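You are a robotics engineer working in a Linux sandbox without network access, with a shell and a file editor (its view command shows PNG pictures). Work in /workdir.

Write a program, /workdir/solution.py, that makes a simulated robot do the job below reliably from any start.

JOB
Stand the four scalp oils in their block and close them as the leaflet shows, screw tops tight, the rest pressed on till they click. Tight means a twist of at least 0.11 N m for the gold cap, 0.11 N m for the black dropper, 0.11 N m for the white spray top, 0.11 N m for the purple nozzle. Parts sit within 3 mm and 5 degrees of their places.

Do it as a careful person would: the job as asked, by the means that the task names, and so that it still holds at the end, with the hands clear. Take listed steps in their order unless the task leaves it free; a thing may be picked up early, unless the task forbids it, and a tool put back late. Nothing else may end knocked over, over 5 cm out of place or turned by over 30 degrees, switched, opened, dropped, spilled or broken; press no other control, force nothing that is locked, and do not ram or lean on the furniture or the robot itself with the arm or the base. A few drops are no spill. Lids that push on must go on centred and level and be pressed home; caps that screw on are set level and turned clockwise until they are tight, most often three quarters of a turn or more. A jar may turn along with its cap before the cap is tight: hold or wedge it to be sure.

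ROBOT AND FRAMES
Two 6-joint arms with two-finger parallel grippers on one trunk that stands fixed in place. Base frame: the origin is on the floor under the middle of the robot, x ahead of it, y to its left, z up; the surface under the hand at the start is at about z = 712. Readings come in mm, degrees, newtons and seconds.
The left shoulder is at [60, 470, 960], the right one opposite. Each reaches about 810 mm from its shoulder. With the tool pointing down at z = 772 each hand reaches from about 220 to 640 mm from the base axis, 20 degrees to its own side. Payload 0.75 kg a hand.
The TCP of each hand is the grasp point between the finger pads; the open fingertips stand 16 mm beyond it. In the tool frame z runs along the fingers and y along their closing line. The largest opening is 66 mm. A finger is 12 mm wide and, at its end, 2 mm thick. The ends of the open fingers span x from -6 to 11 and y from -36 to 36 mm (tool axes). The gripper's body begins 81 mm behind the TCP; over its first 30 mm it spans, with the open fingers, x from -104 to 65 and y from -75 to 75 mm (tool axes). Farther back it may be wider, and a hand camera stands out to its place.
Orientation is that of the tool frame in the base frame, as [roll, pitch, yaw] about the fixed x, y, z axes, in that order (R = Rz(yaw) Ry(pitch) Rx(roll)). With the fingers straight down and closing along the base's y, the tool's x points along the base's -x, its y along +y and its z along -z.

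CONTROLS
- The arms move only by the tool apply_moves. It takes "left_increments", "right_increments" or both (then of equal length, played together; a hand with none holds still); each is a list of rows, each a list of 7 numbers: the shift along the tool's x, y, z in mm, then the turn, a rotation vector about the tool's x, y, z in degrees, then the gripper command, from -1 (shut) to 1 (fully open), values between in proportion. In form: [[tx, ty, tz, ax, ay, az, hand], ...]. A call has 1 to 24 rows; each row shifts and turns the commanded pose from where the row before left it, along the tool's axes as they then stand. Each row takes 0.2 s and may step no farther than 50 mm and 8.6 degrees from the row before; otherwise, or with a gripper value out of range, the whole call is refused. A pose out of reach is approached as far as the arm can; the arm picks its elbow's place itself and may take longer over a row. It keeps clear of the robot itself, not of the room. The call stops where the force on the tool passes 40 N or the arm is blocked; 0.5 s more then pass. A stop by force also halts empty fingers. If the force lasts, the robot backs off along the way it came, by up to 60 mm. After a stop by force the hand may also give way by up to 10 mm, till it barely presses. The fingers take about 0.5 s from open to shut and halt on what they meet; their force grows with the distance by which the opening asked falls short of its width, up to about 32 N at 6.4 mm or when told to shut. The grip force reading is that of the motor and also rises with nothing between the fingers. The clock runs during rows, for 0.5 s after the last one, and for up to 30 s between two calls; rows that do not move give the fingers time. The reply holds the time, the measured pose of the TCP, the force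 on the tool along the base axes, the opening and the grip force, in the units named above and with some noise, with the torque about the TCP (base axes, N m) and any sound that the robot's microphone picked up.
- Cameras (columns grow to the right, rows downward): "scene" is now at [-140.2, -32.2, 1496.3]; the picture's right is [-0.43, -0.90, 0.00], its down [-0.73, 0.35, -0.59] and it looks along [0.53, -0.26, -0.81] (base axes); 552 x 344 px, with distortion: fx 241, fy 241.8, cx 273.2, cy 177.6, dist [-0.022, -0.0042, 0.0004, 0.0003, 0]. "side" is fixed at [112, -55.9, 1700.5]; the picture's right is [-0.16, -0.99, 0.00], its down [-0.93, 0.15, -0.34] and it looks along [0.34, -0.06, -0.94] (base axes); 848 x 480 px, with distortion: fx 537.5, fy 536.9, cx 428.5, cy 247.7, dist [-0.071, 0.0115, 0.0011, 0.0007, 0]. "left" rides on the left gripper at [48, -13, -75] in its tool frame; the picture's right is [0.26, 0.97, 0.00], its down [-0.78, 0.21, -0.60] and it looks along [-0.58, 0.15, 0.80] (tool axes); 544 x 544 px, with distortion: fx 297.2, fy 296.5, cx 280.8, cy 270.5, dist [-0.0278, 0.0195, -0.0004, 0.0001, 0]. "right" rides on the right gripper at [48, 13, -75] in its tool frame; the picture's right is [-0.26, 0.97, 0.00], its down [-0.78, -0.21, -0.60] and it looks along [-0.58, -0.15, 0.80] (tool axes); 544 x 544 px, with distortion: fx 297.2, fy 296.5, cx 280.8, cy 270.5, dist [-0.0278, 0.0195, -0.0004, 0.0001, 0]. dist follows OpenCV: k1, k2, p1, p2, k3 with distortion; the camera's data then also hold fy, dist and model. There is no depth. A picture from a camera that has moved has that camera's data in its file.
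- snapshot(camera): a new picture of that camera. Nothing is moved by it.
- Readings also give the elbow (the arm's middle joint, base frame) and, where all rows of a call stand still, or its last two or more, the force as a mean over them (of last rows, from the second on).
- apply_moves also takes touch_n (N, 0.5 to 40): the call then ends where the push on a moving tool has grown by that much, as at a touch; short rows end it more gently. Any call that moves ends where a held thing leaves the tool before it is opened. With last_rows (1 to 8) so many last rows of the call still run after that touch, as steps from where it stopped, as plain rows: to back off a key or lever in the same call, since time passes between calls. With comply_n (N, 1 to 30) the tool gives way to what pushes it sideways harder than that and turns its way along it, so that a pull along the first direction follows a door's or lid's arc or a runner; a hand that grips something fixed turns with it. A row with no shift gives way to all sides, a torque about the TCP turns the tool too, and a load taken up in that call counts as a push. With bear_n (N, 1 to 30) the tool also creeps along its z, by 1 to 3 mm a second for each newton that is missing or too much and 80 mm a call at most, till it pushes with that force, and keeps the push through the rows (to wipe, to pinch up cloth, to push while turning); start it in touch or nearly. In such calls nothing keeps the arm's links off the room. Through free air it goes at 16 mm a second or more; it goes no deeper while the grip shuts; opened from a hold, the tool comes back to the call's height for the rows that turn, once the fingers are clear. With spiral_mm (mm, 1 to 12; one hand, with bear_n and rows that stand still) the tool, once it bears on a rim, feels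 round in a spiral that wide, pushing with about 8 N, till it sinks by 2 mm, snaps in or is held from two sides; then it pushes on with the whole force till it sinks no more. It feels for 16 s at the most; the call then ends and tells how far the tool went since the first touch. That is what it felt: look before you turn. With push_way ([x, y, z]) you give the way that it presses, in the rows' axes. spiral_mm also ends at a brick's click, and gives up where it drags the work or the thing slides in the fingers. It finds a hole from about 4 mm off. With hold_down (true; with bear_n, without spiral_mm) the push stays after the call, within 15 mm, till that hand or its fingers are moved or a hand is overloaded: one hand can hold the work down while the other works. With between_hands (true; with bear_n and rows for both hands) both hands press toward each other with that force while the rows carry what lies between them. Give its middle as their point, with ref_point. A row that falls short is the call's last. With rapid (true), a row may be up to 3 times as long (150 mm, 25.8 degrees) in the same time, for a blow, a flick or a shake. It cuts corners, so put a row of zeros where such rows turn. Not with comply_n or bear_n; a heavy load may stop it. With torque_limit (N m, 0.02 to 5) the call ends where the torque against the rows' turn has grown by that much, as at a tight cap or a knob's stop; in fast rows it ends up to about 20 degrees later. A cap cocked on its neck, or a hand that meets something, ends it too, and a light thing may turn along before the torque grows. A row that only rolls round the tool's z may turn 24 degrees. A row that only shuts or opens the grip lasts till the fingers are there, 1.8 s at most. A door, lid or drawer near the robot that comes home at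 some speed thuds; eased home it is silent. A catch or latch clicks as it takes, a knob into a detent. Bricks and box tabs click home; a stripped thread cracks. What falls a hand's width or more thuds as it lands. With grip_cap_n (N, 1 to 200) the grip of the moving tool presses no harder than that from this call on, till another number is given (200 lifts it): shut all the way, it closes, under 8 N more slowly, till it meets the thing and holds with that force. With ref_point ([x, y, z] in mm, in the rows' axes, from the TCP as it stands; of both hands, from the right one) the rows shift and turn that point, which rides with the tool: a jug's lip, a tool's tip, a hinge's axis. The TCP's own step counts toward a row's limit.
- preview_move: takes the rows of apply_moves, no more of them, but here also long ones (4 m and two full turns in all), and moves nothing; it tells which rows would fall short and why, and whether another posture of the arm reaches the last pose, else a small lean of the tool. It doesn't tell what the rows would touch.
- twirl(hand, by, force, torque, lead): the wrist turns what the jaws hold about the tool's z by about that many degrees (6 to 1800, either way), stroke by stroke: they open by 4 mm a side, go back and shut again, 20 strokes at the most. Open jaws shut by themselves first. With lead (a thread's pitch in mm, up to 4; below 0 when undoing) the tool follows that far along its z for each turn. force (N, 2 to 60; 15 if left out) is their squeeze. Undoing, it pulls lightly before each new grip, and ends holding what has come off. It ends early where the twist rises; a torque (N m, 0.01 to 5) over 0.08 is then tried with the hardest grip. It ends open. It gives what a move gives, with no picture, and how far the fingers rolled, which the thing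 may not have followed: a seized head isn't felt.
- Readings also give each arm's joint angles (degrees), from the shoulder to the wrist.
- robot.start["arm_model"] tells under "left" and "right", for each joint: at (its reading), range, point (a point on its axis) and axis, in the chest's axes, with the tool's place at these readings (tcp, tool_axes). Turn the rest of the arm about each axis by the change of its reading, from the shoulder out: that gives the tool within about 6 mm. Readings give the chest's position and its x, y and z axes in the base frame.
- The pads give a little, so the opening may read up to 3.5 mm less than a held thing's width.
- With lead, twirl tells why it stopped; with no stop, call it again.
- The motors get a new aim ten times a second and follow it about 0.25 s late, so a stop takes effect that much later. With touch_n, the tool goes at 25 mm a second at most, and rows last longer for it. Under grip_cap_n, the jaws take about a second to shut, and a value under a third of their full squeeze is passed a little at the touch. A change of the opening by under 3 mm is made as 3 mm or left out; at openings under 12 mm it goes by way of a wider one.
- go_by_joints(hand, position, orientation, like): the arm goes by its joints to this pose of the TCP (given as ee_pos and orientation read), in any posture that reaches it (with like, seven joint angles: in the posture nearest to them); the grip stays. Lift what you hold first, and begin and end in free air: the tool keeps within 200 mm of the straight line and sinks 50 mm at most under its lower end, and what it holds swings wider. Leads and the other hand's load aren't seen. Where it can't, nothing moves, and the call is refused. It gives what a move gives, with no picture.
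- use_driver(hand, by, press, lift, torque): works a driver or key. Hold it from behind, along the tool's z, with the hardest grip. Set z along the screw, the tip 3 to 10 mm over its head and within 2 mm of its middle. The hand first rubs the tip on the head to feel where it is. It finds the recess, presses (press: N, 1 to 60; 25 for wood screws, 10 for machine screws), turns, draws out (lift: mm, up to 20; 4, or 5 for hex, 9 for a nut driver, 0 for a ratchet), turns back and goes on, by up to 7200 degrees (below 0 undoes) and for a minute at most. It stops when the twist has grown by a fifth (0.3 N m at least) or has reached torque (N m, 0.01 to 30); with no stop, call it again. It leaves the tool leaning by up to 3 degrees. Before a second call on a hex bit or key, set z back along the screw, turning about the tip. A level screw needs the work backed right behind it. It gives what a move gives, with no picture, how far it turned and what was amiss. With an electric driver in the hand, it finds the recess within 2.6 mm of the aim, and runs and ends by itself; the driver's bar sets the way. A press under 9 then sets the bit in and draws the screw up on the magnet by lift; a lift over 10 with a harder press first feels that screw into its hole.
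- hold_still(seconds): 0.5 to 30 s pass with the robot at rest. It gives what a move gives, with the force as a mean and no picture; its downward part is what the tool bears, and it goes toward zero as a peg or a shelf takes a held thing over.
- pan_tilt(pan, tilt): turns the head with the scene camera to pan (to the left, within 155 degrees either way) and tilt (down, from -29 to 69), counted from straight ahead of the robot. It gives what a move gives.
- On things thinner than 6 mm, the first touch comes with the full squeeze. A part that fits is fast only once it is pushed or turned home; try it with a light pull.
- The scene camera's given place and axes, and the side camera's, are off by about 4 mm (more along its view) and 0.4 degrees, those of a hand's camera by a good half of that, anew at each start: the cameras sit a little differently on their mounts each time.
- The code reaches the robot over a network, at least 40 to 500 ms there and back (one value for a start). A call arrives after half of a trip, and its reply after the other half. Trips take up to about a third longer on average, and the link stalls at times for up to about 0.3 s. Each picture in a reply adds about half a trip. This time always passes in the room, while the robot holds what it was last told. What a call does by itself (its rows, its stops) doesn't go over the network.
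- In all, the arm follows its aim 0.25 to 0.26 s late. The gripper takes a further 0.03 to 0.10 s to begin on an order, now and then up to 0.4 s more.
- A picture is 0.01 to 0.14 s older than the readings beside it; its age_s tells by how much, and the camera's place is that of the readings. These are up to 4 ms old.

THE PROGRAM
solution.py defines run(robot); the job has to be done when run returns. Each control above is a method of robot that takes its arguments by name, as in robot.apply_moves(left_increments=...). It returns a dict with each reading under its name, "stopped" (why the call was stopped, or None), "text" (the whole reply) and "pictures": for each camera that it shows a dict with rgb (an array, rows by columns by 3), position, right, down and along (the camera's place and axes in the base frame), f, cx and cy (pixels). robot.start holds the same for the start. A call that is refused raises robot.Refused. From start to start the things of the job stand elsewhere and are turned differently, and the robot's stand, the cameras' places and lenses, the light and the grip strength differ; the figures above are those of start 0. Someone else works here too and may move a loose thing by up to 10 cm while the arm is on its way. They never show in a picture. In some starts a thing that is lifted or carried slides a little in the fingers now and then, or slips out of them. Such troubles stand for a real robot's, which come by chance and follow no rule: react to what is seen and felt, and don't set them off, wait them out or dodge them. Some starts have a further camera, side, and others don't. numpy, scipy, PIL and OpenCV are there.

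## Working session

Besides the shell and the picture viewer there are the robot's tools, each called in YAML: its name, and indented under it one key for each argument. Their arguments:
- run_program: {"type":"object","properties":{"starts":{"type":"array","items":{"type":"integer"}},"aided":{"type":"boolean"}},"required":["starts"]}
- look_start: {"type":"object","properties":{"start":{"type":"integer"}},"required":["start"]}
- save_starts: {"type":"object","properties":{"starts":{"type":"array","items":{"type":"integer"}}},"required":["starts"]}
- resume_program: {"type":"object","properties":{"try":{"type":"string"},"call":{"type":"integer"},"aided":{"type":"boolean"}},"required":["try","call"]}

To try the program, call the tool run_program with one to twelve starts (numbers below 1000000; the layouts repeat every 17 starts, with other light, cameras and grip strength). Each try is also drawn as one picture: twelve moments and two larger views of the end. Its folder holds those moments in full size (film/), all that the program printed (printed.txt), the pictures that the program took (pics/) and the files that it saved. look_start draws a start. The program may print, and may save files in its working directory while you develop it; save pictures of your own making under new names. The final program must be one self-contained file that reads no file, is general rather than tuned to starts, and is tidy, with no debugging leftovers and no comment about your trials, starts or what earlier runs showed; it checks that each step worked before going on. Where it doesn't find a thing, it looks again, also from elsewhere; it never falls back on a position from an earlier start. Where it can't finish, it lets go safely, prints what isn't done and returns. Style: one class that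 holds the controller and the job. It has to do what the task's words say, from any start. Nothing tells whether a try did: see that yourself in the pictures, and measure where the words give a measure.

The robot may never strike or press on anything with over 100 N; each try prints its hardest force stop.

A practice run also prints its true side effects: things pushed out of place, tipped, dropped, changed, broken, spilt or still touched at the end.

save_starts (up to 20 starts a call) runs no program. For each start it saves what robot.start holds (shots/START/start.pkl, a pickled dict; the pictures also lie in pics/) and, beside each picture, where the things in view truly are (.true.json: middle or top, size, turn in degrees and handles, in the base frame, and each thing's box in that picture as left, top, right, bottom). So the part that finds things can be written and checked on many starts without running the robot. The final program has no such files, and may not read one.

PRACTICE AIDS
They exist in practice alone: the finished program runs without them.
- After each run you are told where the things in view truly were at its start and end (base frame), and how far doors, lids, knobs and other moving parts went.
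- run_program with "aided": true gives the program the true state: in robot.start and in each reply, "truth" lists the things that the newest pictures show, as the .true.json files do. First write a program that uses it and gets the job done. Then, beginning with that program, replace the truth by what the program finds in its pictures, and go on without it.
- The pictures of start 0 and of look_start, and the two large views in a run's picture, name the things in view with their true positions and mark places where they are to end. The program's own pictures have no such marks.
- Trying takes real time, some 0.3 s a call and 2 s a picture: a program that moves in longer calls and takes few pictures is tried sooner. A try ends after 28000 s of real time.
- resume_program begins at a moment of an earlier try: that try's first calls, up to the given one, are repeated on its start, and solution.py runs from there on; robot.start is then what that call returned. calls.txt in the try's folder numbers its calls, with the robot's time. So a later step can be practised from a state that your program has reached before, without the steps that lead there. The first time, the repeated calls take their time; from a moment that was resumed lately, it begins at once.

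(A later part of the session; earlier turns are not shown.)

```bash
cd /workdir; cat src/d_parts.py src/e_finding.py
```

```text
# ---------------------------------------------------------------- the parts

PAD_X, PAD_HALF, TIP = 3.5, 4.9, 16.0
PADS = shift(PAD_X, 0, 10)
TIGHT = 0.11  # N m


def piece(*rings, corner=None, longer=0.0, along=0.0, dark=False):
    """A convex solid from rings of (height, half width): round, or square with that corner radius.

    A square one may be longer along x, by that much at each end, and shifted along x.
    A dark one stands out against the rest of its part."""
    angles = np.arange(48) * 7.5 * DEG + 1e-3
    circle = vector(np.cos(angles), np.sin(angles), 0)
    points = np.concatenate([(circle * half if corner is None else np.sign(circle) * (half - corner) + circle * corner)
                             + np.sign(circle) * [longer, 0, 0] + [along, 0, z] for z, half in rings])
    return Record(points=points, middle=(points.min(0) + points.max(0)) / 2, size=np.ptp(points, axis=0),
                  radius=np.ptp(points[:, 1]) / 2 if corner is None else corner, dark=dark)


def hold(width, above, pasts, square=False, headings=(0,), cost=0.0, ends=False, spins=False):
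    """A way to grip a part, by its sides or its ends: the fingertips stay `above` its base and reach `past` its axis."""
    return Record(width=width, above=above, pasts=pasts, square=square, headings=headings, cost=cost, ends=ends, spins=spins)


def by_ends(length, past):
    return hold(length, length / 2, (past,), cost=2.0, ends=True)


def seat(on, rest, home, gates, forces=(), aside=0.0):
    """Where a part belongs: its height over what takes it when set on and when home.

    Gates are the heights above its rest at which it may catch on an edge; forces are those to try for a click."""
    return Record(on=on, rest=rest, home=home, gates=gates, forces=forces, aside=aside, rise=gates[0] + 18)


def make_part(name, colours, pieces, holds=(), lying=None, place=None, **traits):
    """A part with its origin on its axis; lying gives the origin's height and the axis' tilt on the table."""
    points = np.concatenate([p.points for p in pieces])
    shown = [p for p in pieces if p.size[1] > 6.5]
    skin = np.concatenate([p.middle + (p.points[3::6] - p.middle) * np.maximum(1 - 3 / p.size, 0) for p in shown
                           if not p.dark])
    usual = dict(rests=('standing', 'lying'), period=1, squeeze=8.0, racks=False, plain=False, clear=False,
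                 contrast=0.85, marks=None, weight=0.0, tries=10)
    return Record(name=name, colours=colours, pieces=pieces, shown=shown, holds=holds, lying=lying, seat=place,
                  points=points[::6], skin=skin, core=shown[0].middle[None], low=points[:, 2].min(),
                  high=points[:, 2].max(), stride=max(np.ptp(points, axis=0).max() / 12, 3), pose=None, state=None,
                  done=False, **{**usual, **traits})


def label_edges(half, across, low, high):
    """The rims of the labels on a bottle's four faces; their outward side is the label's."""
    lines = []
    for face in np.array([(1, 0, 0), (0, 1, 0), (-1, 0, 0), (0, -1, 0)]):
        middle, side = face * half, np.cross(UP, face)
        for s, z in ((-1, high), (1, low)):
            lines += [(middle + side * (1 - across) + UP * z, middle + side * (across - 1) + UP * z, UP * s, False, 12),
                      (middle + side * s * across + UP * (low + 1), middle + side * s * across + UP * (high - 1), -side * s,
                       False, 12)]
    edges = edge_model(lines)
    edges.faces = np.trunc(edges.points * [1, 1, 0] / (half - 0.1))
    return edges


def make_bottle(colour, width, height, neck, label):
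    shoulder, half, edge = height - 14, width / 2, 3.4
    rounding = [(edge * (1 - np.cos(a)), half - 0.4 - edge * (1 - np.sin(a))) for a in np.array([0, 30, 60, 90]) * DEG]
    body = piece(*rounding, *[(shoulder - 0.2 - z, r) for z, r in rounding], corner=edge)
    top = piece((shoulder, neck / 2 - 0.15), (height - 0.5, neck / 2 - 0.15), (height, neck / 2 - 0.65))
    holds = [hold(width, shoulder - 24, (9,), square=True),
             hold(neck, shoulder + 2.5, (6,), square=True, headings=range(0, 90, 15), cost=2.5, spins=True)]
    return make_part(colour + ' bottle', {colour: 1}, [top, body], holds, (half, 90),
                     seat(None, -26, -26, (26,), aside=POCKETS[colour][0]), period=90, contrast=0.65,
                     marks=label_edges(half + 0.12, half - 3.9, *label), weight=1.35e-5 * width ** 2 * shoulder)


def make_parts():
    """The parts in the leaflet's order."""
    return {
        'brown': make_bottle('brown', 27, 80, 18, (32.4, 55.3)),
        'blue': make_bottle('blue', 34, 80, 18, (32.4, 55.3)),
        'green': make_bottle('green', 38, 96, 20, (34.4, 69.4)),
        'pink': make_bottle('pink', 42, 100, 22, (34.8, 72.7)),
        'plug': make_part('roller ball plug', {'white': 1, 'cover': 1},
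                          [piece((0, 8.15), (8.6, 8.15), (10, 6.2)), piece((-8, 4.3), (-6, 6), (0, 6)),
                           piece((10.4, 4.5), (12.2, 3.8), (13.6, 2.3), (14.1, 0.8), dark=True)],
                          [hold(16, 2, (5,))], (8, 90),
                          seat('brown', 81.4, 80, (6.6,), (20, 27, 32, 37, 42)), racks=True, contrast=0.7, tries=5),
        'gold': make_part('gold cap', {'gold': 1, 'brown': 0.5}, [piece((0, 12.8), (30.2, 12.8), (31.8, 11.4))],
                          [hold(25, 9, (9, 5)), hold(25, 20, (5,), cost=2.0), by_ends(32, 3)], (12.4, 90),
                          seat('plug', -9, -13, (18, 9)), plain=True),
        'dropper': make_part('black dropper', {'black': 1},
                             [piece((0, 13.05), (14.4, 13.05), (16.1, 11.8)), piece((-54, 2), (0, 3)),
                              piece((16, 6.3), (36, 6.9), (43, 3))],
                             [hold(26, 2.5, (7, 4.5)), hold(13.4, 22, (6,), cost=2.5)], (13, 88.5),
                             seat('blue', 71, 67, (63, 9)), rests=('lying',), racks=True, contrast=0.6),
        'spray': make_part('white spray top', {'white': 1, 'cover': 1},
                           [piece((0, 14.15), (14.5, 14.15), (16.1, 12.7)), piece((-68, 1.5), (0, 1.5)),
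                            piece((16, 9), (21, 9)), piece((21, 6.8), (34.7, 6.8), (36, 5.6))],
                           [hold(27.5, 2.5, (7, 4.5)), hold(13.6, 22, (6,), cost=2.5)], (14, 88.5),
                           seat('green', 87.5, 83.5, (76.5, 8.5)), rests=('lying',), racks=True, contrast=0.7),
        'cover': make_part('clear spray cover', {'cover': 1}, [piece((0, 11.8), (23.5, 11.8), (25, 11))],
                           [hold(24, 6, (8, 5)), hold(24, 14, (5,), cost=2.0), by_ends(25, 3)], (12, 90),
                           seat('spray', 17.3, 16, (18.7,), (10, 14, 18, 23)), squeeze=4.0, contrast=0.7,
                           plain=True, clear=True),
        'nozzle': make_part('purple nozzle', {'nozzle': 1},
                            [piece((0, 15), (14.5, 15), (15.7, 14.2)), piece((15.7, 9.3), (32.3, 6.6)),
                             piece((32.3, 3.4), (45, 3.4), (48, 1.4))],
                            [hold(30, 2.5, (7, 4.5))], (19.4, 110), seat('pink', 91, 87, (9,))),
        'tip': make_part('red tip cap', {'tip': 1}, [piece((0, 6.65), (19.2, 6.65), (20.8, 5.2))],
                         [hold(13.6, 6, (4.5, 3)), by_ends(21, 1)], (6.8, 90),
                         seat('nozzle', 33.3, 32, (14.7,), (8, 12, 16, 21, 27)), plain=True),
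    }


STAND_HOLES = shift([-55, 0, 55], 0, 80)


def make_stand():
    posts = [piece((6, 22), (74, 22), corner=0.3, longer=-18, along=x) for x in (-81, 81)]
    plates = [piece((74, 22), (80, 22), corner=0.3, longer=63), piece((0, 40), (6, 40), corner=0.3, longer=45)]
    return make_part('dropper stand', {'wood': 1, 'brown': 0.5}, plates + posts, rests=('standing',), period=180,
                     contrast=0.7)


def solids(part, pose):
    return [box(pose @ shift(p.middle), p.size, p.radius) for p in part.pieces]


def standing_pose(part, x, y, yaw=0.0, level=TABLE):
    return shift(x, y, level - part.low) @ turn('z', yaw)


def lying_pose(part, x, y, yaw):
    """The part on its side with its middle over (x, y) and its top toward yaw."""
    height, tilt = part.lying
    return (shift(x, y, TABLE + height) @ turn('z', yaw) @ shift(-(part.low + part.high) / 2, 0, 0)
            @ turn('y', tilt * DEG))


def middle_of(part, pose=None):
    return ((part.pose if pose is None else pose) @ [0, 0, (max(part.low, -8) + part.high) / 2, 1])[..., :3]


def grasps_of(part):
    """The kinds of grasp; each holds the tool's poses in the part's frame that the part's symmetry makes alike."""
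    grasps = []
    for way in part.holds:
        copies = np.arange(0, 360, 90 if way.square else 15)
        leans = np.array([-90, 90] if way.ends else range(-135, 136, 5)) * DEG
        for lean, past, heading in itertools.product(leans, way.pasts, way.headings):
            height = way.above + (0 if way.ends else past * max(np.cos(lean), 0) + PAD_HALF * abs(np.sin(lean)))
            poses = (tool_pose([0, 0, height], (heading + copies) * DEG, lean, way.ends * np.pi / 2)
                     @ shift(-PAD_X, 0, past - TIP))
            eye = poses[0] @ CAMERA_MOUNT['left'][:, 3]
            head_on = ramp(35 * DEG - angle_between(eye[:3], UP), 9 * DEG if -20 < part.low < 0 else 25 * DEG)
            grasps.append(Record(poses=poses, hold=way, lean=lean, cost=way.cost + (max(way.pasts) - past) / 3 + head_on,
                                 past=past))
    return grasps


def ramp(value, scale):
    return (np.maximum(value, 0) / scale) ** 2


def strain(q):
    """What a posture costs: near its limits, stretched out or with a straight wrist the arm is less exact."""
    room = joint_room(q)
    cost = ramp(10 * DEG - room, 7 * DEG) + ramp(60 * DEG - q[..., 2], 16 * DEG) + ramp(35 * DEG - q[..., 4], 16 * DEG)
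    return np.where(room > 0, cost, np.inf)


def crowding(poses, gap, obstacles):
    """What it costs to have the gripper this near to things; only the fingertips may come very near."""
    points = gripper_points(gap)
    tips = clearance(apply(poses, points[points[:, 2] > -10]), obstacles, 3.0)
    body = clearance(apply(poses, points[points[:, 2] <= -10]), obstacles, 16.0)
    return np.where((tips > 0.8) & (body > 4), ramp(3 - tips, 2.5) + ramp(16 - body, 8), np.inf)


def in_fingers(pose, grasp):
    """A part's pose in the tool frame once the closing pads have centred it and squared it up."""
    wanted = inverse(grasp)
    slip = step_of(pose @ grasp) * [1, 0, 1, 0, 1, 0]
    return pose_of(slip) @ wanted


# ---------------------------------------------------------------- finding parts in pictures

# Log colours beside the table's (brightness, red over green, green over blue): how common, mean, Cholesky factor.
COLOURS = {
    'table': (30, (0.00, 0.00, 0.01), (0.22, -0.02, 0.02, -0.03, 0.03, 0.04)),
    'white': (8, (0.07, -0.06, -0.13), (0.28, -0.01, 0.02, -0.02, 0.03, 0.04)),
    'black': (4, (-1.25, -0.06, -0.19), (0.34, -0.05, 0.06, -0.05, 0.04, 0.08)),
    'wood': (3, (-0.58, 0.15, -0.07), (0.26, -0.06, 0.06, -0.11, 0.08, 0.08)),
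    'brown': (1.5, (-0.77, 0.33, 0.44), (0.30, -0.04, 0.06, -0.08, 0.14, 0.13)),
    'blue': (1, (-0.75, -0.22, -0.73), (0.30, 0.00, 0.13, 0.05, 0.12, 0.10)),
    'green': (1, (-0.79, -0.51, 0.31), (0.30, 0.02, 0.16, -0.07, -0.05, 0.08)),
    'pink': (1, (-0.37, 0.43, -0.31), (0.28, -0.06, 0.08, -0.02, -0.05, 0.07)),
    'gold': (1.5, (-0.45, 0.16, 0.69), (0.40, -0.09, 0.05, -0.21, 0.08, 0.17)),
    'cover': (1, (0.10, -0.18, -0.12), (0.25, -0.03, 0.03, -0.04, 0.02, 0.04)),
    'tip': (1, (-0.52, 0.81, -0.11), (0.32, -0.10, 0.12, -0.06, 0.02, 0.09)),
    'nozzle': (1, (-0.49, 0.17, -0.76), (0.40, -0.04, 0.06, 0.02, -0.04, 0.10)),
}


def colour_shares(picture, table):
    """For each colour, how likely each pixel is to show it."""
    logs = np.log(cv2.GaussianBlur(picture.rgb, (0, 0), 0.6) + np.float32(10)) - np.log(table + 10).astype(np.float32)
    tones = logs.reshape(-1, 3) @ np.float32([[1 / 3, 1, 0], [1 / 3, -1, 1], [1 / 3, 0, -1]])
    odds = {}
    for name, (weight, mean, factor) in COLOURS.items():
        root = np.zeros((3, 3), np.float32)
        root[np.tril_indices(3)] = factor
        off = (tones - np.float32(mean)) @ inverse(root).T
        odds[name] = weight / np.prod(np.diag(root)) / (1 + np.einsum('ij,ij->i', off, off) / 7) ** 5
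    total = sum(odds.values()) / 255
    return {name: (odd / total).astype(np.uint8).reshape(picture.clear.shape) for name, odd in odds.items()}


def likeness(picture, part):
    """How much each pixel looks like the part, from 0 to 1."""
    return sum(picture.shares[name] * np.float32(weight / 255) for name, weight in part.colours.items())


def hidden(points, eye, obstacles):
    """Which points the obstacles hide from the eye."""
    obstacles = [thing for thing in obstacles if thing.field is None]
    if not obstacles:
        return np.zeros(len(points), bool)
    into, half = np.array([o.into for o in obstacles]), np.array([o.half - 0.5 for o in obstacles])[:, None]
    start = apply(into, points + unit(eye - points) * 2)
    way = apply(into, eye[None]) - start + 1e-9
    ends = np.array([(-half - start) / way, (half - start) / way])
    return (np.maximum(ends.min(0).max(-1), 0) < np.minimum(ends.max(0).min(-1), 1)).any(0)


def outline(picture, part, pose, obstacles):
    """Points on the part's silhouette, in its own frame, with their pixels and normals and which are in sight."""
    mask, rows = np.zeros(picture.clear.shape, np.uint8), []
    for solid in part.shown:
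        pixels = project(picture, apply(pose, solid.points))
        fill_hull(mask, pixels, 255)
        ring = cv2.convexHull(pixels.astype(np.float32), returnPoints=False)[:, 0]
        ring = np.r_[ring, ring[0]]
        sides = np.diff(pixels[ring], axis=0)
        run = np.cumsum(np.r_[0, norm(sides) + 1e-6])
        marks = np.interp(np.arange(0.5, run[-1], max(2.0, run[-1] / 110)), run, np.arange(len(run)))
        k, share = marks.astype(int), (marks % 1)[:, None]
        rows.append(np.c_[solid.points[ring[k]] * (1 - share) + solid.points[ring[k + 1]] * share,
                          unit(vector(sides[k, 1], -sides[k, 0])), np.full(len(k), solid.dark)])
    points, normals, dark = np.split(np.concatenate(rows), [3, 5], axis=1)
    pixels = project(picture, apply(pose, points))
    kept = (sample(mask, pixels + normals * 2.2) < 60) != dark[:, 0]
    points, pixels, normals = points[kept], pixels[kept], (normals * (1 - 2 * dark))[kept]
    if part.marks is not None:
        marks, camera = part.marks, inverse(pose) @ picture.camera
        front = (unit(camera[:3, 3] - marks.points) * marks.faces).sum(1) > 0.12
        more = edge_normals(picture, camera, marks.points[front], marks.tangents[front], marks.outward[front])
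        points, pixels, normals = np.r_[points, marks.points[front]], np.r_[pixels, more[0]], np.r_[normals, more[1]]
    clear = np.pad(np.ones(np.subtract(mask.shape, 6), np.float32), 3) if part.state == 'held' else picture.clear
    seen = (sample(clear, pixels) > 0.99) & ~hidden(apply(pose, points), picture.camera[:3, 3], obstacles)
    return Record(points=points[seen], pixels=pixels[seen], normals=normals[seen], share=seen.mean() if len(seen) else 0)


def match_outline(picture, like, edges, reach, doubt=0.0):
    """Moves the silhouette's points to where the part's colour ends in a sharp edge; weights tell how clearly.

    With doubt in the colours, a sharp edge of any colour counts for that much."""
    inside, offsets = cross_lines(like, edges.pixels, edges.normals, reach + 3)
    values, _ = cross_lines(picture.lab, edges.pixels, edges.normals, reach + 3)
    sums = np.cumsum(inside, 1)
    step = (sums[:, 5:-7] - sums[:, :-12] - sums[:, 11:-1] + sums[:, 6:-6]) / 5
    step = np.maximum(np.maximum(step, doubt * (0.3 + step)), 0)
    slope, offsets = norm((values[:, 7:-5] - values[:, 5:-7]) * [1, 1.5, 1.5]), offsets[6:-6]
    rough, _ = strongest(step * np.sqrt(slope), offsets)
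    nearby = np.abs(offsets - rough[:, None]) < 1.3
    k = np.clip((slope * nearby).argmax(1), 1, len(offsets) - 2)
    before, peak, after = (slope[np.arange(len(k)), k + d] for d in (-1, 0, 1))
    offset = offsets[k] + 0.5 * np.clip(0.5 * (before - after) / np.minimum(before - 2 * peak + after, -1e-6), -1, 1)
    edges.pixels = edges.pixels + edges.normals * offset[:, None]
    edges.weights = np.clip(np.maximum((step * nearby).max(1) * 3 - 0.3, doubt), 0, 1) * np.clip(peak / 3, 0, 1)


def fit_part(pictures, part, pose, spread, obstacles, frame=None, reaches=(9, 5, 3, 2), doubt=0.0, start=None, slack=0.4):
    """Fits the part's silhouette to the pictures. The pose may give by spread along and about the frame's axes.

    Gives the pose, how well the visible silhouette fits (about 1 at best), and how many whole ones were visible.
    Views of a held part are all from one side, so together they count for less."""
    frame, held = shift(middle_of(part, pose)) if frame is None else frame, part.state == 'held'
    x = np.zeros(6) if start is None else step_of(inverse(frame) @ start @ inverse(pose) @ frame)
    local, likes = inverse(frame) @ pose, [likeness(picture, part) for picture in pictures]
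    for reach in reaches:
        views = [(p, like, outline(p, part, frame @ pose_of(x) @ local, obstacles)) for p, like in zip(pictures, likes)]
        views = [view for view in views if len(view[2].points) > 5]
        if not views:
            return Record(pose=pose, support=0.0, sight=0.0)
        for view in views:
            match_outline(*view, reach, doubt)
        weights = np.concatenate([edges.weights for _, _, edges in views])

        def residuals(x):
            back = inverse(frame @ pose_of(x) @ local)
            return np.concatenate([misses(picture, back @ picture.camera, edges) for picture, _, edges in views])

        trust = weights * min(15 * len(views) ** (0.5 if held else 1) / (weights.sum() + 1), 0.3)
        x = solve(residuals, x, [1, 1, 1, DEG, DEG, DEG], np.multiply(spread, (reach / 2) ** 1.5), reach / 5, 4, trust, slack)
    support = np.mean(weights * (np.abs(residuals(x)) < 1.2)) / part.contrast
    return Record(pose=frame @ pose_of(x) @ local, support=support, sight=sum(edges.share for _, _, edges in views))


def colour_support(pictures, likes, points, obstacles=()):
    """For each point, how much it looks like the part in the pictures that show it."""
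    flat, total, count = points.reshape(-1, 3), 0, 0
    for picture, like in zip(pictures, likes):
        column, row = np.clip(project(picture, flat), 0, np.subtract(like.shape[::-1], 1)).round().astype(int).T
        seen = picture.clear[row, column] * ~hidden(flat, picture.camera[:3, 3], obstacles)
        total, count = total + like[row, column] * seen, count + seen
    return ((total + 0.1) / (count + 0.5)).reshape(points.shape[:-1])


def best_views(pictures, point, obstacles, count):
    """The pictures that show the point best, from as unlike directions as can be."""
    ring = point + vector(*grid((-14, 14), (-14, 14)), 0)
    eyes = np.array([picture.camera[:3, 3] for picture in pictures]) - point
    worth = np.array([np.mean(sample(p.clear, project(p, ring)) * ~hidden(ring, p.camera[:3, 3], obstacles)) ** 2
                      for p in pictures]) / norm(eyes)
    chosen = []
    while len(chosen) < count and worth.max() > 2e-4:
        chosen.append(worth.argmax())
        worth *= np.clip(angle_between(eyes, eyes[chosen[-1]]) / (30 * DEG), 0.3, 1)
        worth[chosen[-1]] = 0
    return [pictures[k] for k in chosen]


# How far a part may be from where it is thought to be.
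SPREAD = {'standing': (12, 12, 0.5, 0.2 * DEG, 0.2 * DEG, 15 * DEG),
          'lying': (12, 12, 0.5, 0.2 * DEG, 0.2 * DEG, 15 * DEG),
          'racked': (2, 2, 0.5, 0.3 * DEG, 0.3 * DEG, 1 * DEG),
          'set': (0.6, 0.6, 0.3, 0.3 * DEG, 0.3 * DEG, 1.5 * DEG),
          'held': (0.7, 0.2, 0.7, 0.4 * DEG, 0.8 * DEG, 0.4 * DEG),
          'slid': (1.5, 0.2, 1.5, 0.4 * DEG, 5 * DEG, 0.4 * DEG)}


def fit_held(views, load, pose, spread, start):
    """Fits a held part, in the tool frame; a bottle held by its neck may have turned about its axis."""
    spread, frame = np.array(SPREAD[spread]), PADS
    if load.hold.spins:
        neck = apply(pose, UP[None] * (load.part.high - 6))[0]
        spread[5], frame = 4 * DEG, shift(neck) @ turn('y', np.arctan2(pose[0, 2], pose[2, 2]))
    return fit_part(views, load.part, pose, spread, [], frame, (7, 4, 2), 0.5, start, slack=0)


def without(picture, things):
    """The picture with the things in front of the camera masked out."""
    mask = np.ones(picture.clear.shape, np.uint8)
    for thing in things:
        if thing.field is None:
            corners = apply(inverse(thing.into), vector(*grid(*[(-1, 1)] * 3)) * (thing.half + 1))
            if apply(inverse(picture.camera), corners)[:, 2].min() > 20 and corners[:, 2].max() > TABLE + 2:
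                fill_hull(mask, project(picture, corners), 0)
    return Record(**{**vars(picture), 'clear': picture.clear * mask})


def resting_poses(part, state, x, y, level):
    yaws = np.arange(0, part.period if state == 'standing' else 360, 10) * DEG
    return shift(0, 0, level - TABLE) @ (standing_pose if state == 'standing' else lying_pose)(part, x, y, yaws)


def search(pictures, part, spots, obstacles, level=TABLE):
    """Looks for the part resting on the level, at a table of spots; gives all fits."""
    likes, fits = [likeness(picture, part) for picture in pictures], []
    open_views = [without(picture, obstacles) for picture in pictures]
    for state in part.rests:
        core = apply(resting_poses(part, state, 0, 0, level), part.core).mean((0, 1)) * UP
        support = cv2.GaussianBlur(colour_support(open_views, likes, spots + core), (0, 0), 0.8)
        for _ in range(3):
            if support.max() < 0.3:
                break
            spot = spots.reshape(-1, 3)[support.argmax()]
            support[norm(spots - spot) < max(30, 4 * part.stride)] = 0
            views = best_views(pictures, spot + core, obstacles, 5)
            if not views:
                continue
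            near = [likeness(picture, part) for picture in views]
            for step in np.maximum(part.stride * np.array([1.3, 0.6, 0.2]), 1.5):
                moves = spot + vector(*grid(*[np.arange(-3, 4) * step] * 2), 0)
                poses = shift(moves)[:, None] @ resting_poses(part, state, 0, 0, level)
                fill = colour_support(views, near, apply(poses, part.skin)).mean(-1)
                best = np.unravel_index(fill.argmax(), fill.shape)
                spot = moves[best[0]]
            fits.append(fit_part(views, part, poses[best], SPREAD[state], obstacles))
            fits[-1].state = state
    return fits


def upright_evidence(picture, part, pose, obstacles):
    """From -1 to 1: how surely the picture shows that a plain cap's mouth is at the end that the pose says.

    The mouth is a dark hole in a lighter rim; that of a clear cap lets more of the table's tint through."""
    radius, eye = part.pieces[0].radius, picture.camera[:3, 3]
    facing = unit(eye - middle_of(part, pose)) @ pose[:3, 2]
    rings = np.r_[CIRCLE * radius * (0.6 if part.clear else 0.25), CIRCLE * (radius - 1.4)]
    points = apply(pose, rings + UP * (part.high if facing > 0 else part.low))
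    pixels, distance = project(picture, points), norm(eye - points[0])
    if sample(picture.clear, pixels).min() < 0.5 or hidden(points, eye, obstacles).any():
        return 0.0
    if part.clear:
        tint = np.log(sample(cv2.GaussianBlur(np.float32(picture.rgb), (0, 0), 1), pixels) + 10) @ [-1, 1, 0]
        hollow = 9 * np.sort(tint[12:] - tint[:12])[-3]
    else:
        nudges = vector(*grid(*[np.arange(-1.5, 1.6, 0.5)] * 2)) * picture.focus / distance
        red = sample(np.float32(picture.rgb[..., 0]), pixels + nudges[:, None]) + 10
        hollow = np.log(np.percentile(red[:, 12:], 20, axis=1) / red[:, :12].mean(1)).max()
    return np.sign(facing) * np.clip((0.25 - hollow) / 0.15, -1, 1) * np.clip(abs(facing) * 4 - 1.2, 0, 1)


def fit_pocket(pictures, block, pocket, obstacles):
    """The block's pose as the pictures show it, most exact at the given pocket."""
    frame, x = block @ shift(0, pocket, 0), np.zeros(6)
    start = inverse(frame) @ block
    for reach in (8, 4, 2):
        pose, views = frame @ pose_of(x) @ start, []
        for picture in pictures:
            edges = find_edges(picture, inverse(pose) @ picture.camera, BLOCK_EDGES, reach)
            seen = ~hidden(apply(pose, edges.points + 2 * UP), picture.camera[:3, 3], obstacles)
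            views.append((picture, Record(points=edges.points[seen], pixels=edges.pixels[seen], normals=edges.normals[seen])))
        if sum(len(edges.points) for _, edges in views) < 25:
            return block
        trust = 0.1 / (1 + ramp(np.abs(np.concatenate([e.points[:, 1] for _, e in views]) - pocket), 40) ** 2)
        x = solve(lambda x: np.concatenate([misses(p, inverse(frame @ pose_of(x) @ start) @ p.camera, e) for p, e in views]),
                  x, [1, 1, 1, DEG, DEG, DEG], [1, 1, 0.5, 0.1 * DEG, 0.1 * DEG, 0.3 * DEG], reach / 4, 3, trust)
    return frame @ pose_of(x) @ start


def surface_points(pictures):
    """Points on whatever has a pattern or an edge, by stereo from pictures taken a few centimetres apart."""
    first, nearness = pictures[0], np.linspace(1 / 1000, 1 / 110, 90)
    greys = [p.lab[..., 0] - cv2.GaussianBlur(p.lab[..., 0], (0, 0), 4) + 1e3 * (1 - p.clear) * (p is not first)
             for p in pictures]
    corners = np.float32([(0, 0), (500, 0), (0, 500), (500, 500)])

    def place(pixels, near):
        return apply(first.camera, vector(*((pixels - first.centre) / first.focus).T, 1) / near)

    def mismatch(picture, grey, near):
        warp = cv2.getPerspectiveTransform(corners, np.float32(project(picture, place(corners, near))))
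        moved = cv2.warpPerspective(grey, warp, grey.shape[::-1], flags=cv2.INTER_LINEAR | cv2.WARP_INVERSE_MAP,
                                    borderValue=1e3)
        return cv2.blur(np.minimum(np.abs(moved - greys[0]), 99), (9, 9))[::4, ::4]

    costs = np.array([sum(mismatch(p, grey, near) for p, grey in zip(pictures[1:], greys[1:])) for near in nearness])
    best = np.clip(costs.argmin(0), 1, len(costs) - 2)
    before, least, after, farther = (np.take_along_axis(costs, np.maximum(best + d, 0)[None], 0)[0] for d in (-1, 0, 1, -8))
    rival = np.where(np.abs(np.arange(len(costs))[:, None, None] - best) > 3, costs, np.inf).min(0)
    sure = (rival > 2 * least + 0.5) & (farther < 40) & (cv2.erode(first.clear, np.ones((9, 9)))[::4, ::4] > 0)
    best = best + np.clip(0.5 * (before - after) / (np.maximum(before, after) - least + 1e-6), -0.5, 0.5)
    return place(np.argwhere(sure)[:, ::-1] * 4, np.interp(best[sure], np.arange(len(costs)), nearness)[:, None])
```

```bash
cd /workdir; cat src/m_robot.py
```

```text
# ---------------------------------------------------------------- the robot and its job

class Failed(Exception):
    """A step did not work."""


class GivenUp(Exception):
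    """The job cannot be finished."""


class OilSet:
    """Drives the two arms and assembles the set."""

    def __init__(self, robot):
        self.robot = robot
        self.reply = robot.start
        self.arms = {hand: Record(error=np.zeros(18), aim=None, way=np.zeros(6), goal=read_joints(self.reply, hand),
                                  gap=OPEN, views=[], fingers=[], table=None, load=None)
                     for hand in HANDS}
        self.block = None
        self.parts = make_parts()
        self.stand = make_stand()
        self.clutter = np.zeros((0, 3))
        self.bare = None
        self.clicked = False
        self.surveys = 0
        self.mishaps = []
        self.fixtures = {'robot': box(shift(-130, 0, 735), (604, 1500, 200))}
        for hand in HANDS:
            self.fixtures[hand] = box(shift(SHOULDER[hand] - 60 * UP), (190, 190, 220), 95)
        self.active = None

    # ------------------------------------------------------------ moving

    def joints(self, hand):
        return read_joints(self.reply, hand)

    def tool(self, hand):
        """Where the tool really is."""
        return tool_at(hand, self.joints(hand), self.arms[hand].error)

    def solve_joints(self, hand, poses):
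        return joints_for(hand, poses, self.arms[hand].error)

    @staticmethod
    def lag(q, way, push=(0, 0, 0)):
        """How far the aim must lead the joints: for gravity, the tool's push (N) and friction."""
        load = gravity_torques(q) - jacobian(q)[:3].T @ push / 1000
        return JOINT_FRICTION * way + JOINT_GIVE * (GEAR_LOSS * np.abs(load) * way - load)

    def play(self, hand, goals, gap=None, rest=1, push=0.0, **options):
        """Takes the joints through the goals, one row each, pushing down; gives why it was stopped, if it was."""
        arm = self.arms[hand]
        arm.gap = arm.gap if gap is None else float(np.clip(gap, 0, OPEN))
        if arm.aim is None and len(goals):
            self.take_aim(hand)
        steps, push = [], UP * ((arm.load.part.weight if arm.load else 0) - push)
        for goal in goals:
            arm.way = np.clip(arm.way + (goal - arm.goal) / (0.03 * DEG), -1, 1)
            arm.goal = goal
            aim = tool_at(hand, goal + self.lag(goal, arm.way, push))
            step = step_of(inverse(arm.aim) @ aim)
            count = int(max(norm(step[:3]) / 49, norm(step[3:]) / (8.5 * DEG))) + 1
            for pose in between(arm.aim, aim, count):
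                steps.append(step_of(inverse(arm.aim) @ pose))
                arm.aim = pose
        rows = [[*map(float, step / [1, 1, 1, DEG, DEG, DEG]), arm.gap / OPEN * 2 - 1]
                for step in steps + [np.zeros(6)] * rest]
        for first in range(0, len(rows), 24):
            self.reply = self.robot.apply_moves(**{hand + '_increments': rows[first:first + 24]}, **options)
            self.clicked |= any(word in line for line in self.reply['text'].splitlines() if line.startswith('heard')
                                for word in ('snap', 'click'))
            stopped = self.reply['stopped']
            if stopped:
                arm.aim, arm.goal = None, self.joints(hand)
            if arm.load and (self.reply[hand + '_finger_gap'] < arm.load.least_gap or 'left the tool' in (stopped or '')):
                self.lose(hand)
            if stopped:
                return stopped
        return None

    def move(self, hand, goals, **options):
        stopped = self.play(hand, goals, **options)
        if stopped:
            raise self.mishap(hand, f'the {hand} arm was {stopped}')

    def mishap(self, hand, text):
        """A failure that later plans avoid by putting the tool elsewhere."""
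        self.mishaps.append(self.tool(hand))
        self.arms[hand].aim = None
        return Failed(text)

    def lose(self, hand):
        arm = self.arms[hand]
        part, part.pose, part.state, arm.load = arm.load.part, None, None, None
        raise Failed(f'the {part.name} left the fingers')

    def take_aim(self, hand):
        """Sets the commanded pose anew; it is unknown at the start and after the robot has acted by itself."""
        arm = self.arms[hand]
        arm.goal, arm.way = self.joints(hand), np.zeros(6)
        arm.aim = tool_at(hand, arm.goal + self.lag(arm.goal, arm.way))
        self.reply = self.robot.go_by_joints(
            hand=hand, position=arm.aim[:3, 3].tolist(), like=list(self.reply[hand + '_joint angles']),
            orientation=Rotation.from_matrix(arm.aim[:3, :3]).as_euler('xyz', degrees=True).tolist())

    def shortfall(self, hand):
        """The step from the tool's goal to where it is."""
        return step_of(inverse(tool_at(hand, self.arms[hand].goal)) @ tool_at(hand, self.joints(hand)))

    def trim(self, hand, share):
        """Puts a share of the tool's distance from its goal down to a wrong notion of the commanded pose."""
        arm, step = self.arms[hand], self.shortfall(hand)
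        if norm(step[:3]) > 12:
            raise self.mishap(hand, f'something holds up the {hand} arm')
        arm.aim = arm.aim @ pose_of(step * share)

    def joint_path(self, hand, start, end, pace=42.0):
        """Joint goals from start (left out) to end, each within a row's step of the one before."""
        shares = np.linspace(0, 1, 41)
        poses = tool_at(hand, start + (end - start) * shares[:, None])
        turns = Rotation.from_matrix((inverse(poses[:-1]) @ poses[1:])[:, :3, :3]).magnitude()
        cost = np.cumsum(np.r_[0, np.maximum(norm(np.diff(poses[:, :3, 3], axis=0)) / pace, turns / (8 * DEG)) + 1e-6])
        marks = np.linspace(0, cost[-1], int(cost[-1]) + 2)[1:]
        return start + (end - start) * np.interp(marks, cost, shares)[:, None]

    def line_path(self, hand, end, pace=15.0):
        """Joint goals that take the tool straight to the pose."""
        arm = self.arms[hand]
        start = tool_at(hand, arm.goal, arm.error)
        step = step_of(inverse(start) @ end)
        count = int(max(norm(step[:3]) / pace, norm(step[3:]) / (min(pace, 16) * DEG / 2))) + 1
        return self.solve_joints(hand, between(start, end, count))

    # ------------------------------------------------------------ looking

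    def snapshot(self, hand):
        raw = self.robot.snapshot(camera=hand)['pictures'][hand]
        return make_picture(raw, self.reply, hand, self.arms[hand].error)

    def fit_fingers(self, picture):
        """Matches the fingertips in the picture, which tells how the camera sits on the gripper."""
        arm, model = self.arms[picture.hand], finger_edges(picture.gap)
        seat = arm.error[12:]
        for reach in (22, 12, 6, 3):
            edges = find_edges(picture, pose_of(seat) @ CAMERA_MOUNT[picture.hand], model, reach, np.ones_like(picture.clear))
            seat = solve(lambda x: misses(picture, pose_of(x) @ CAMERA_MOUNT[picture.hand], edges), seat,
                         ERROR_SPREAD[12:], ERROR_SPREAD[12:], reach / 4)
        arm.fingers.append((picture, edges))
        arm.error[12:] = seat

    def calibrate(self):
        """Fits both arms' errors and the block's place to all matched edges."""
        def unpack(x):
            return {'left': x[:18], 'right': x[18:36]}, shift(x[36], x[37], self.block[2, 3]) @ turn('z', x[38])

        def residuals(x):
            errors, block = unpack(x)
            parts = []
            for hand, arm in self.arms.items():
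                parts += [misses(p, inverse(block) @ true_camera(p, errors[hand]), e) for p, e in arm.views]
                parts += [misses(p, pose_of(errors[hand][12:]) @ CAMERA_MOUNT[hand], e) for p, e in arm.fingers]
            return np.concatenate(parts)

        x = np.r_[self.arms['left'].error, self.arms['right'].error,
                  self.block[:2, 3], np.arctan2(self.block[1, 0], self.block[0, 0])]
        spread = np.r_[ERROR_SPREAD, ERROR_SPREAD, np.inf, np.inf, np.inf]
        for softness, rounds in ((20, 2), (3, 1), (0.5, 3)):
            x = solve(residuals, x, np.minimum(spread, np.r_[[9] * 38, DEG]), spread / 4, softness, rounds)
        errors, self.block = unpack(x)
        for hand, arm in self.arms.items():
            arm.error = errors[hand].copy()
        return np.median(np.abs(residuals(x)))

    def learn_from_block(self, picture):
        """Adds a view of the block to the calibration."""
        if self.block is None:
            score, guess = match_block(picture, (480, 50), 320, np.arange(0, 360, 3) * DEG)
        else:
            yaw = np.arctan2(self.block[1, 0], self.block[0, 0])
            score, guess = match_block(picture, self.block[:3, 3], 90, yaw + np.arange(-16, 17, 2) * DEG)
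        edges = fit_block(picture, guess) if score > 0.35 else None
        if edges is None:
            return False
        if self.block is None:
            self.block = shift(guess[:3, 3]) @ turn('z', np.arctan2(guess[1, 0], guess[0, 0]))
        self.arms[picture.hand].views.append((picture, edges))
        self.calibrate()
        return True

    def block_views(self, hand, picture, count):
        """Postures as unlike as can be that show the block from a safe height."""
        centre = self.block[:3, 3]
        poses = view_poses(hand, centre, (210, 260, 320), (-15, 0, 15, 30, 45, 60), range(-180, 180, 20), range(-80, 81, 20))
        q = self.solve_joints(hand, poses)
        good = joint_room(q) > 12 * DEG
        poses, q = poses[good], q[good]
        body = apply(poses, gripper_points(OPEN)[::3])
        pixels = project(picture, apply(self.block, BLOCK_EDGES.points[::6]), poses @ CAMERA_MOUNT[hand])
        steep = unit((poses @ CAMERA_MOUNT[hand])[:, :3, 3] - centre)[:, 2]
        q = q[(body[..., 2].min(1) > TABLE + 165) & (body[..., 0].max(1) < centre[0] + 110) & (steep > 0.62)
              & (sample(picture.clear, pixels).mean(1) > 0.85)]
        chosen = [picture.joints]
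        for _ in range(count if len(q) else 0):
            chosen.append(q[norm((q[:, None] - chosen) * [2, 1.5, 1.5, 1, 1, 0.6]).min(1).argmax()])
        route = [chosen.pop(0)]
        while chosen:
            route.append(chosen.pop(int(norm(np.array(chosen) - route[-1]).argmin())))
        return route[1:]

    def find_block(self, hand):
        for x, y in ((470, 50), (470, 200), (470, -100), (350, 50)):
            poses = view_poses(hand, np.array([x, y, TABLE + BLOCK_SIZE[2]]), (380,), (10, 20, 30), (0,))
            q = self.solve_joints(hand, poses)
            self.travel(hand, q[(joint_room(q) > 10 * DEG).argmax()], gap=OPEN)
            picture = self.snapshot(hand)
            self.fit_fingers(picture)
            if self.learn_from_block(picture):
                return picture
        raise Failed('the block was not found')

    def learn_arm(self, hand):
        """Finds the arm's errors from views of the block, and the table's colour in its camera."""
        arm = self.arms[hand]
        for q in self.block_views(hand, self.find_block(hand), 8):
            self.travel(hand, q, rest=2)
            self.learn_from_block(self.snapshot(hand))
        if len(arm.views) < 5:
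            raise Failed('the block was seen too seldom')
        spots = apply(self.block, vector(*grid(np.arange(-220, 150, 10), np.arange(-370, 371, 10)), -BLOCK_SIZE[2]))
        arm.table = np.median(np.concatenate([sample(p.rgb, project(p, spots))[sample(p.clear, project(p, spots)) > 0.99]
                                              for p, _ in arm.views]), 0)
```

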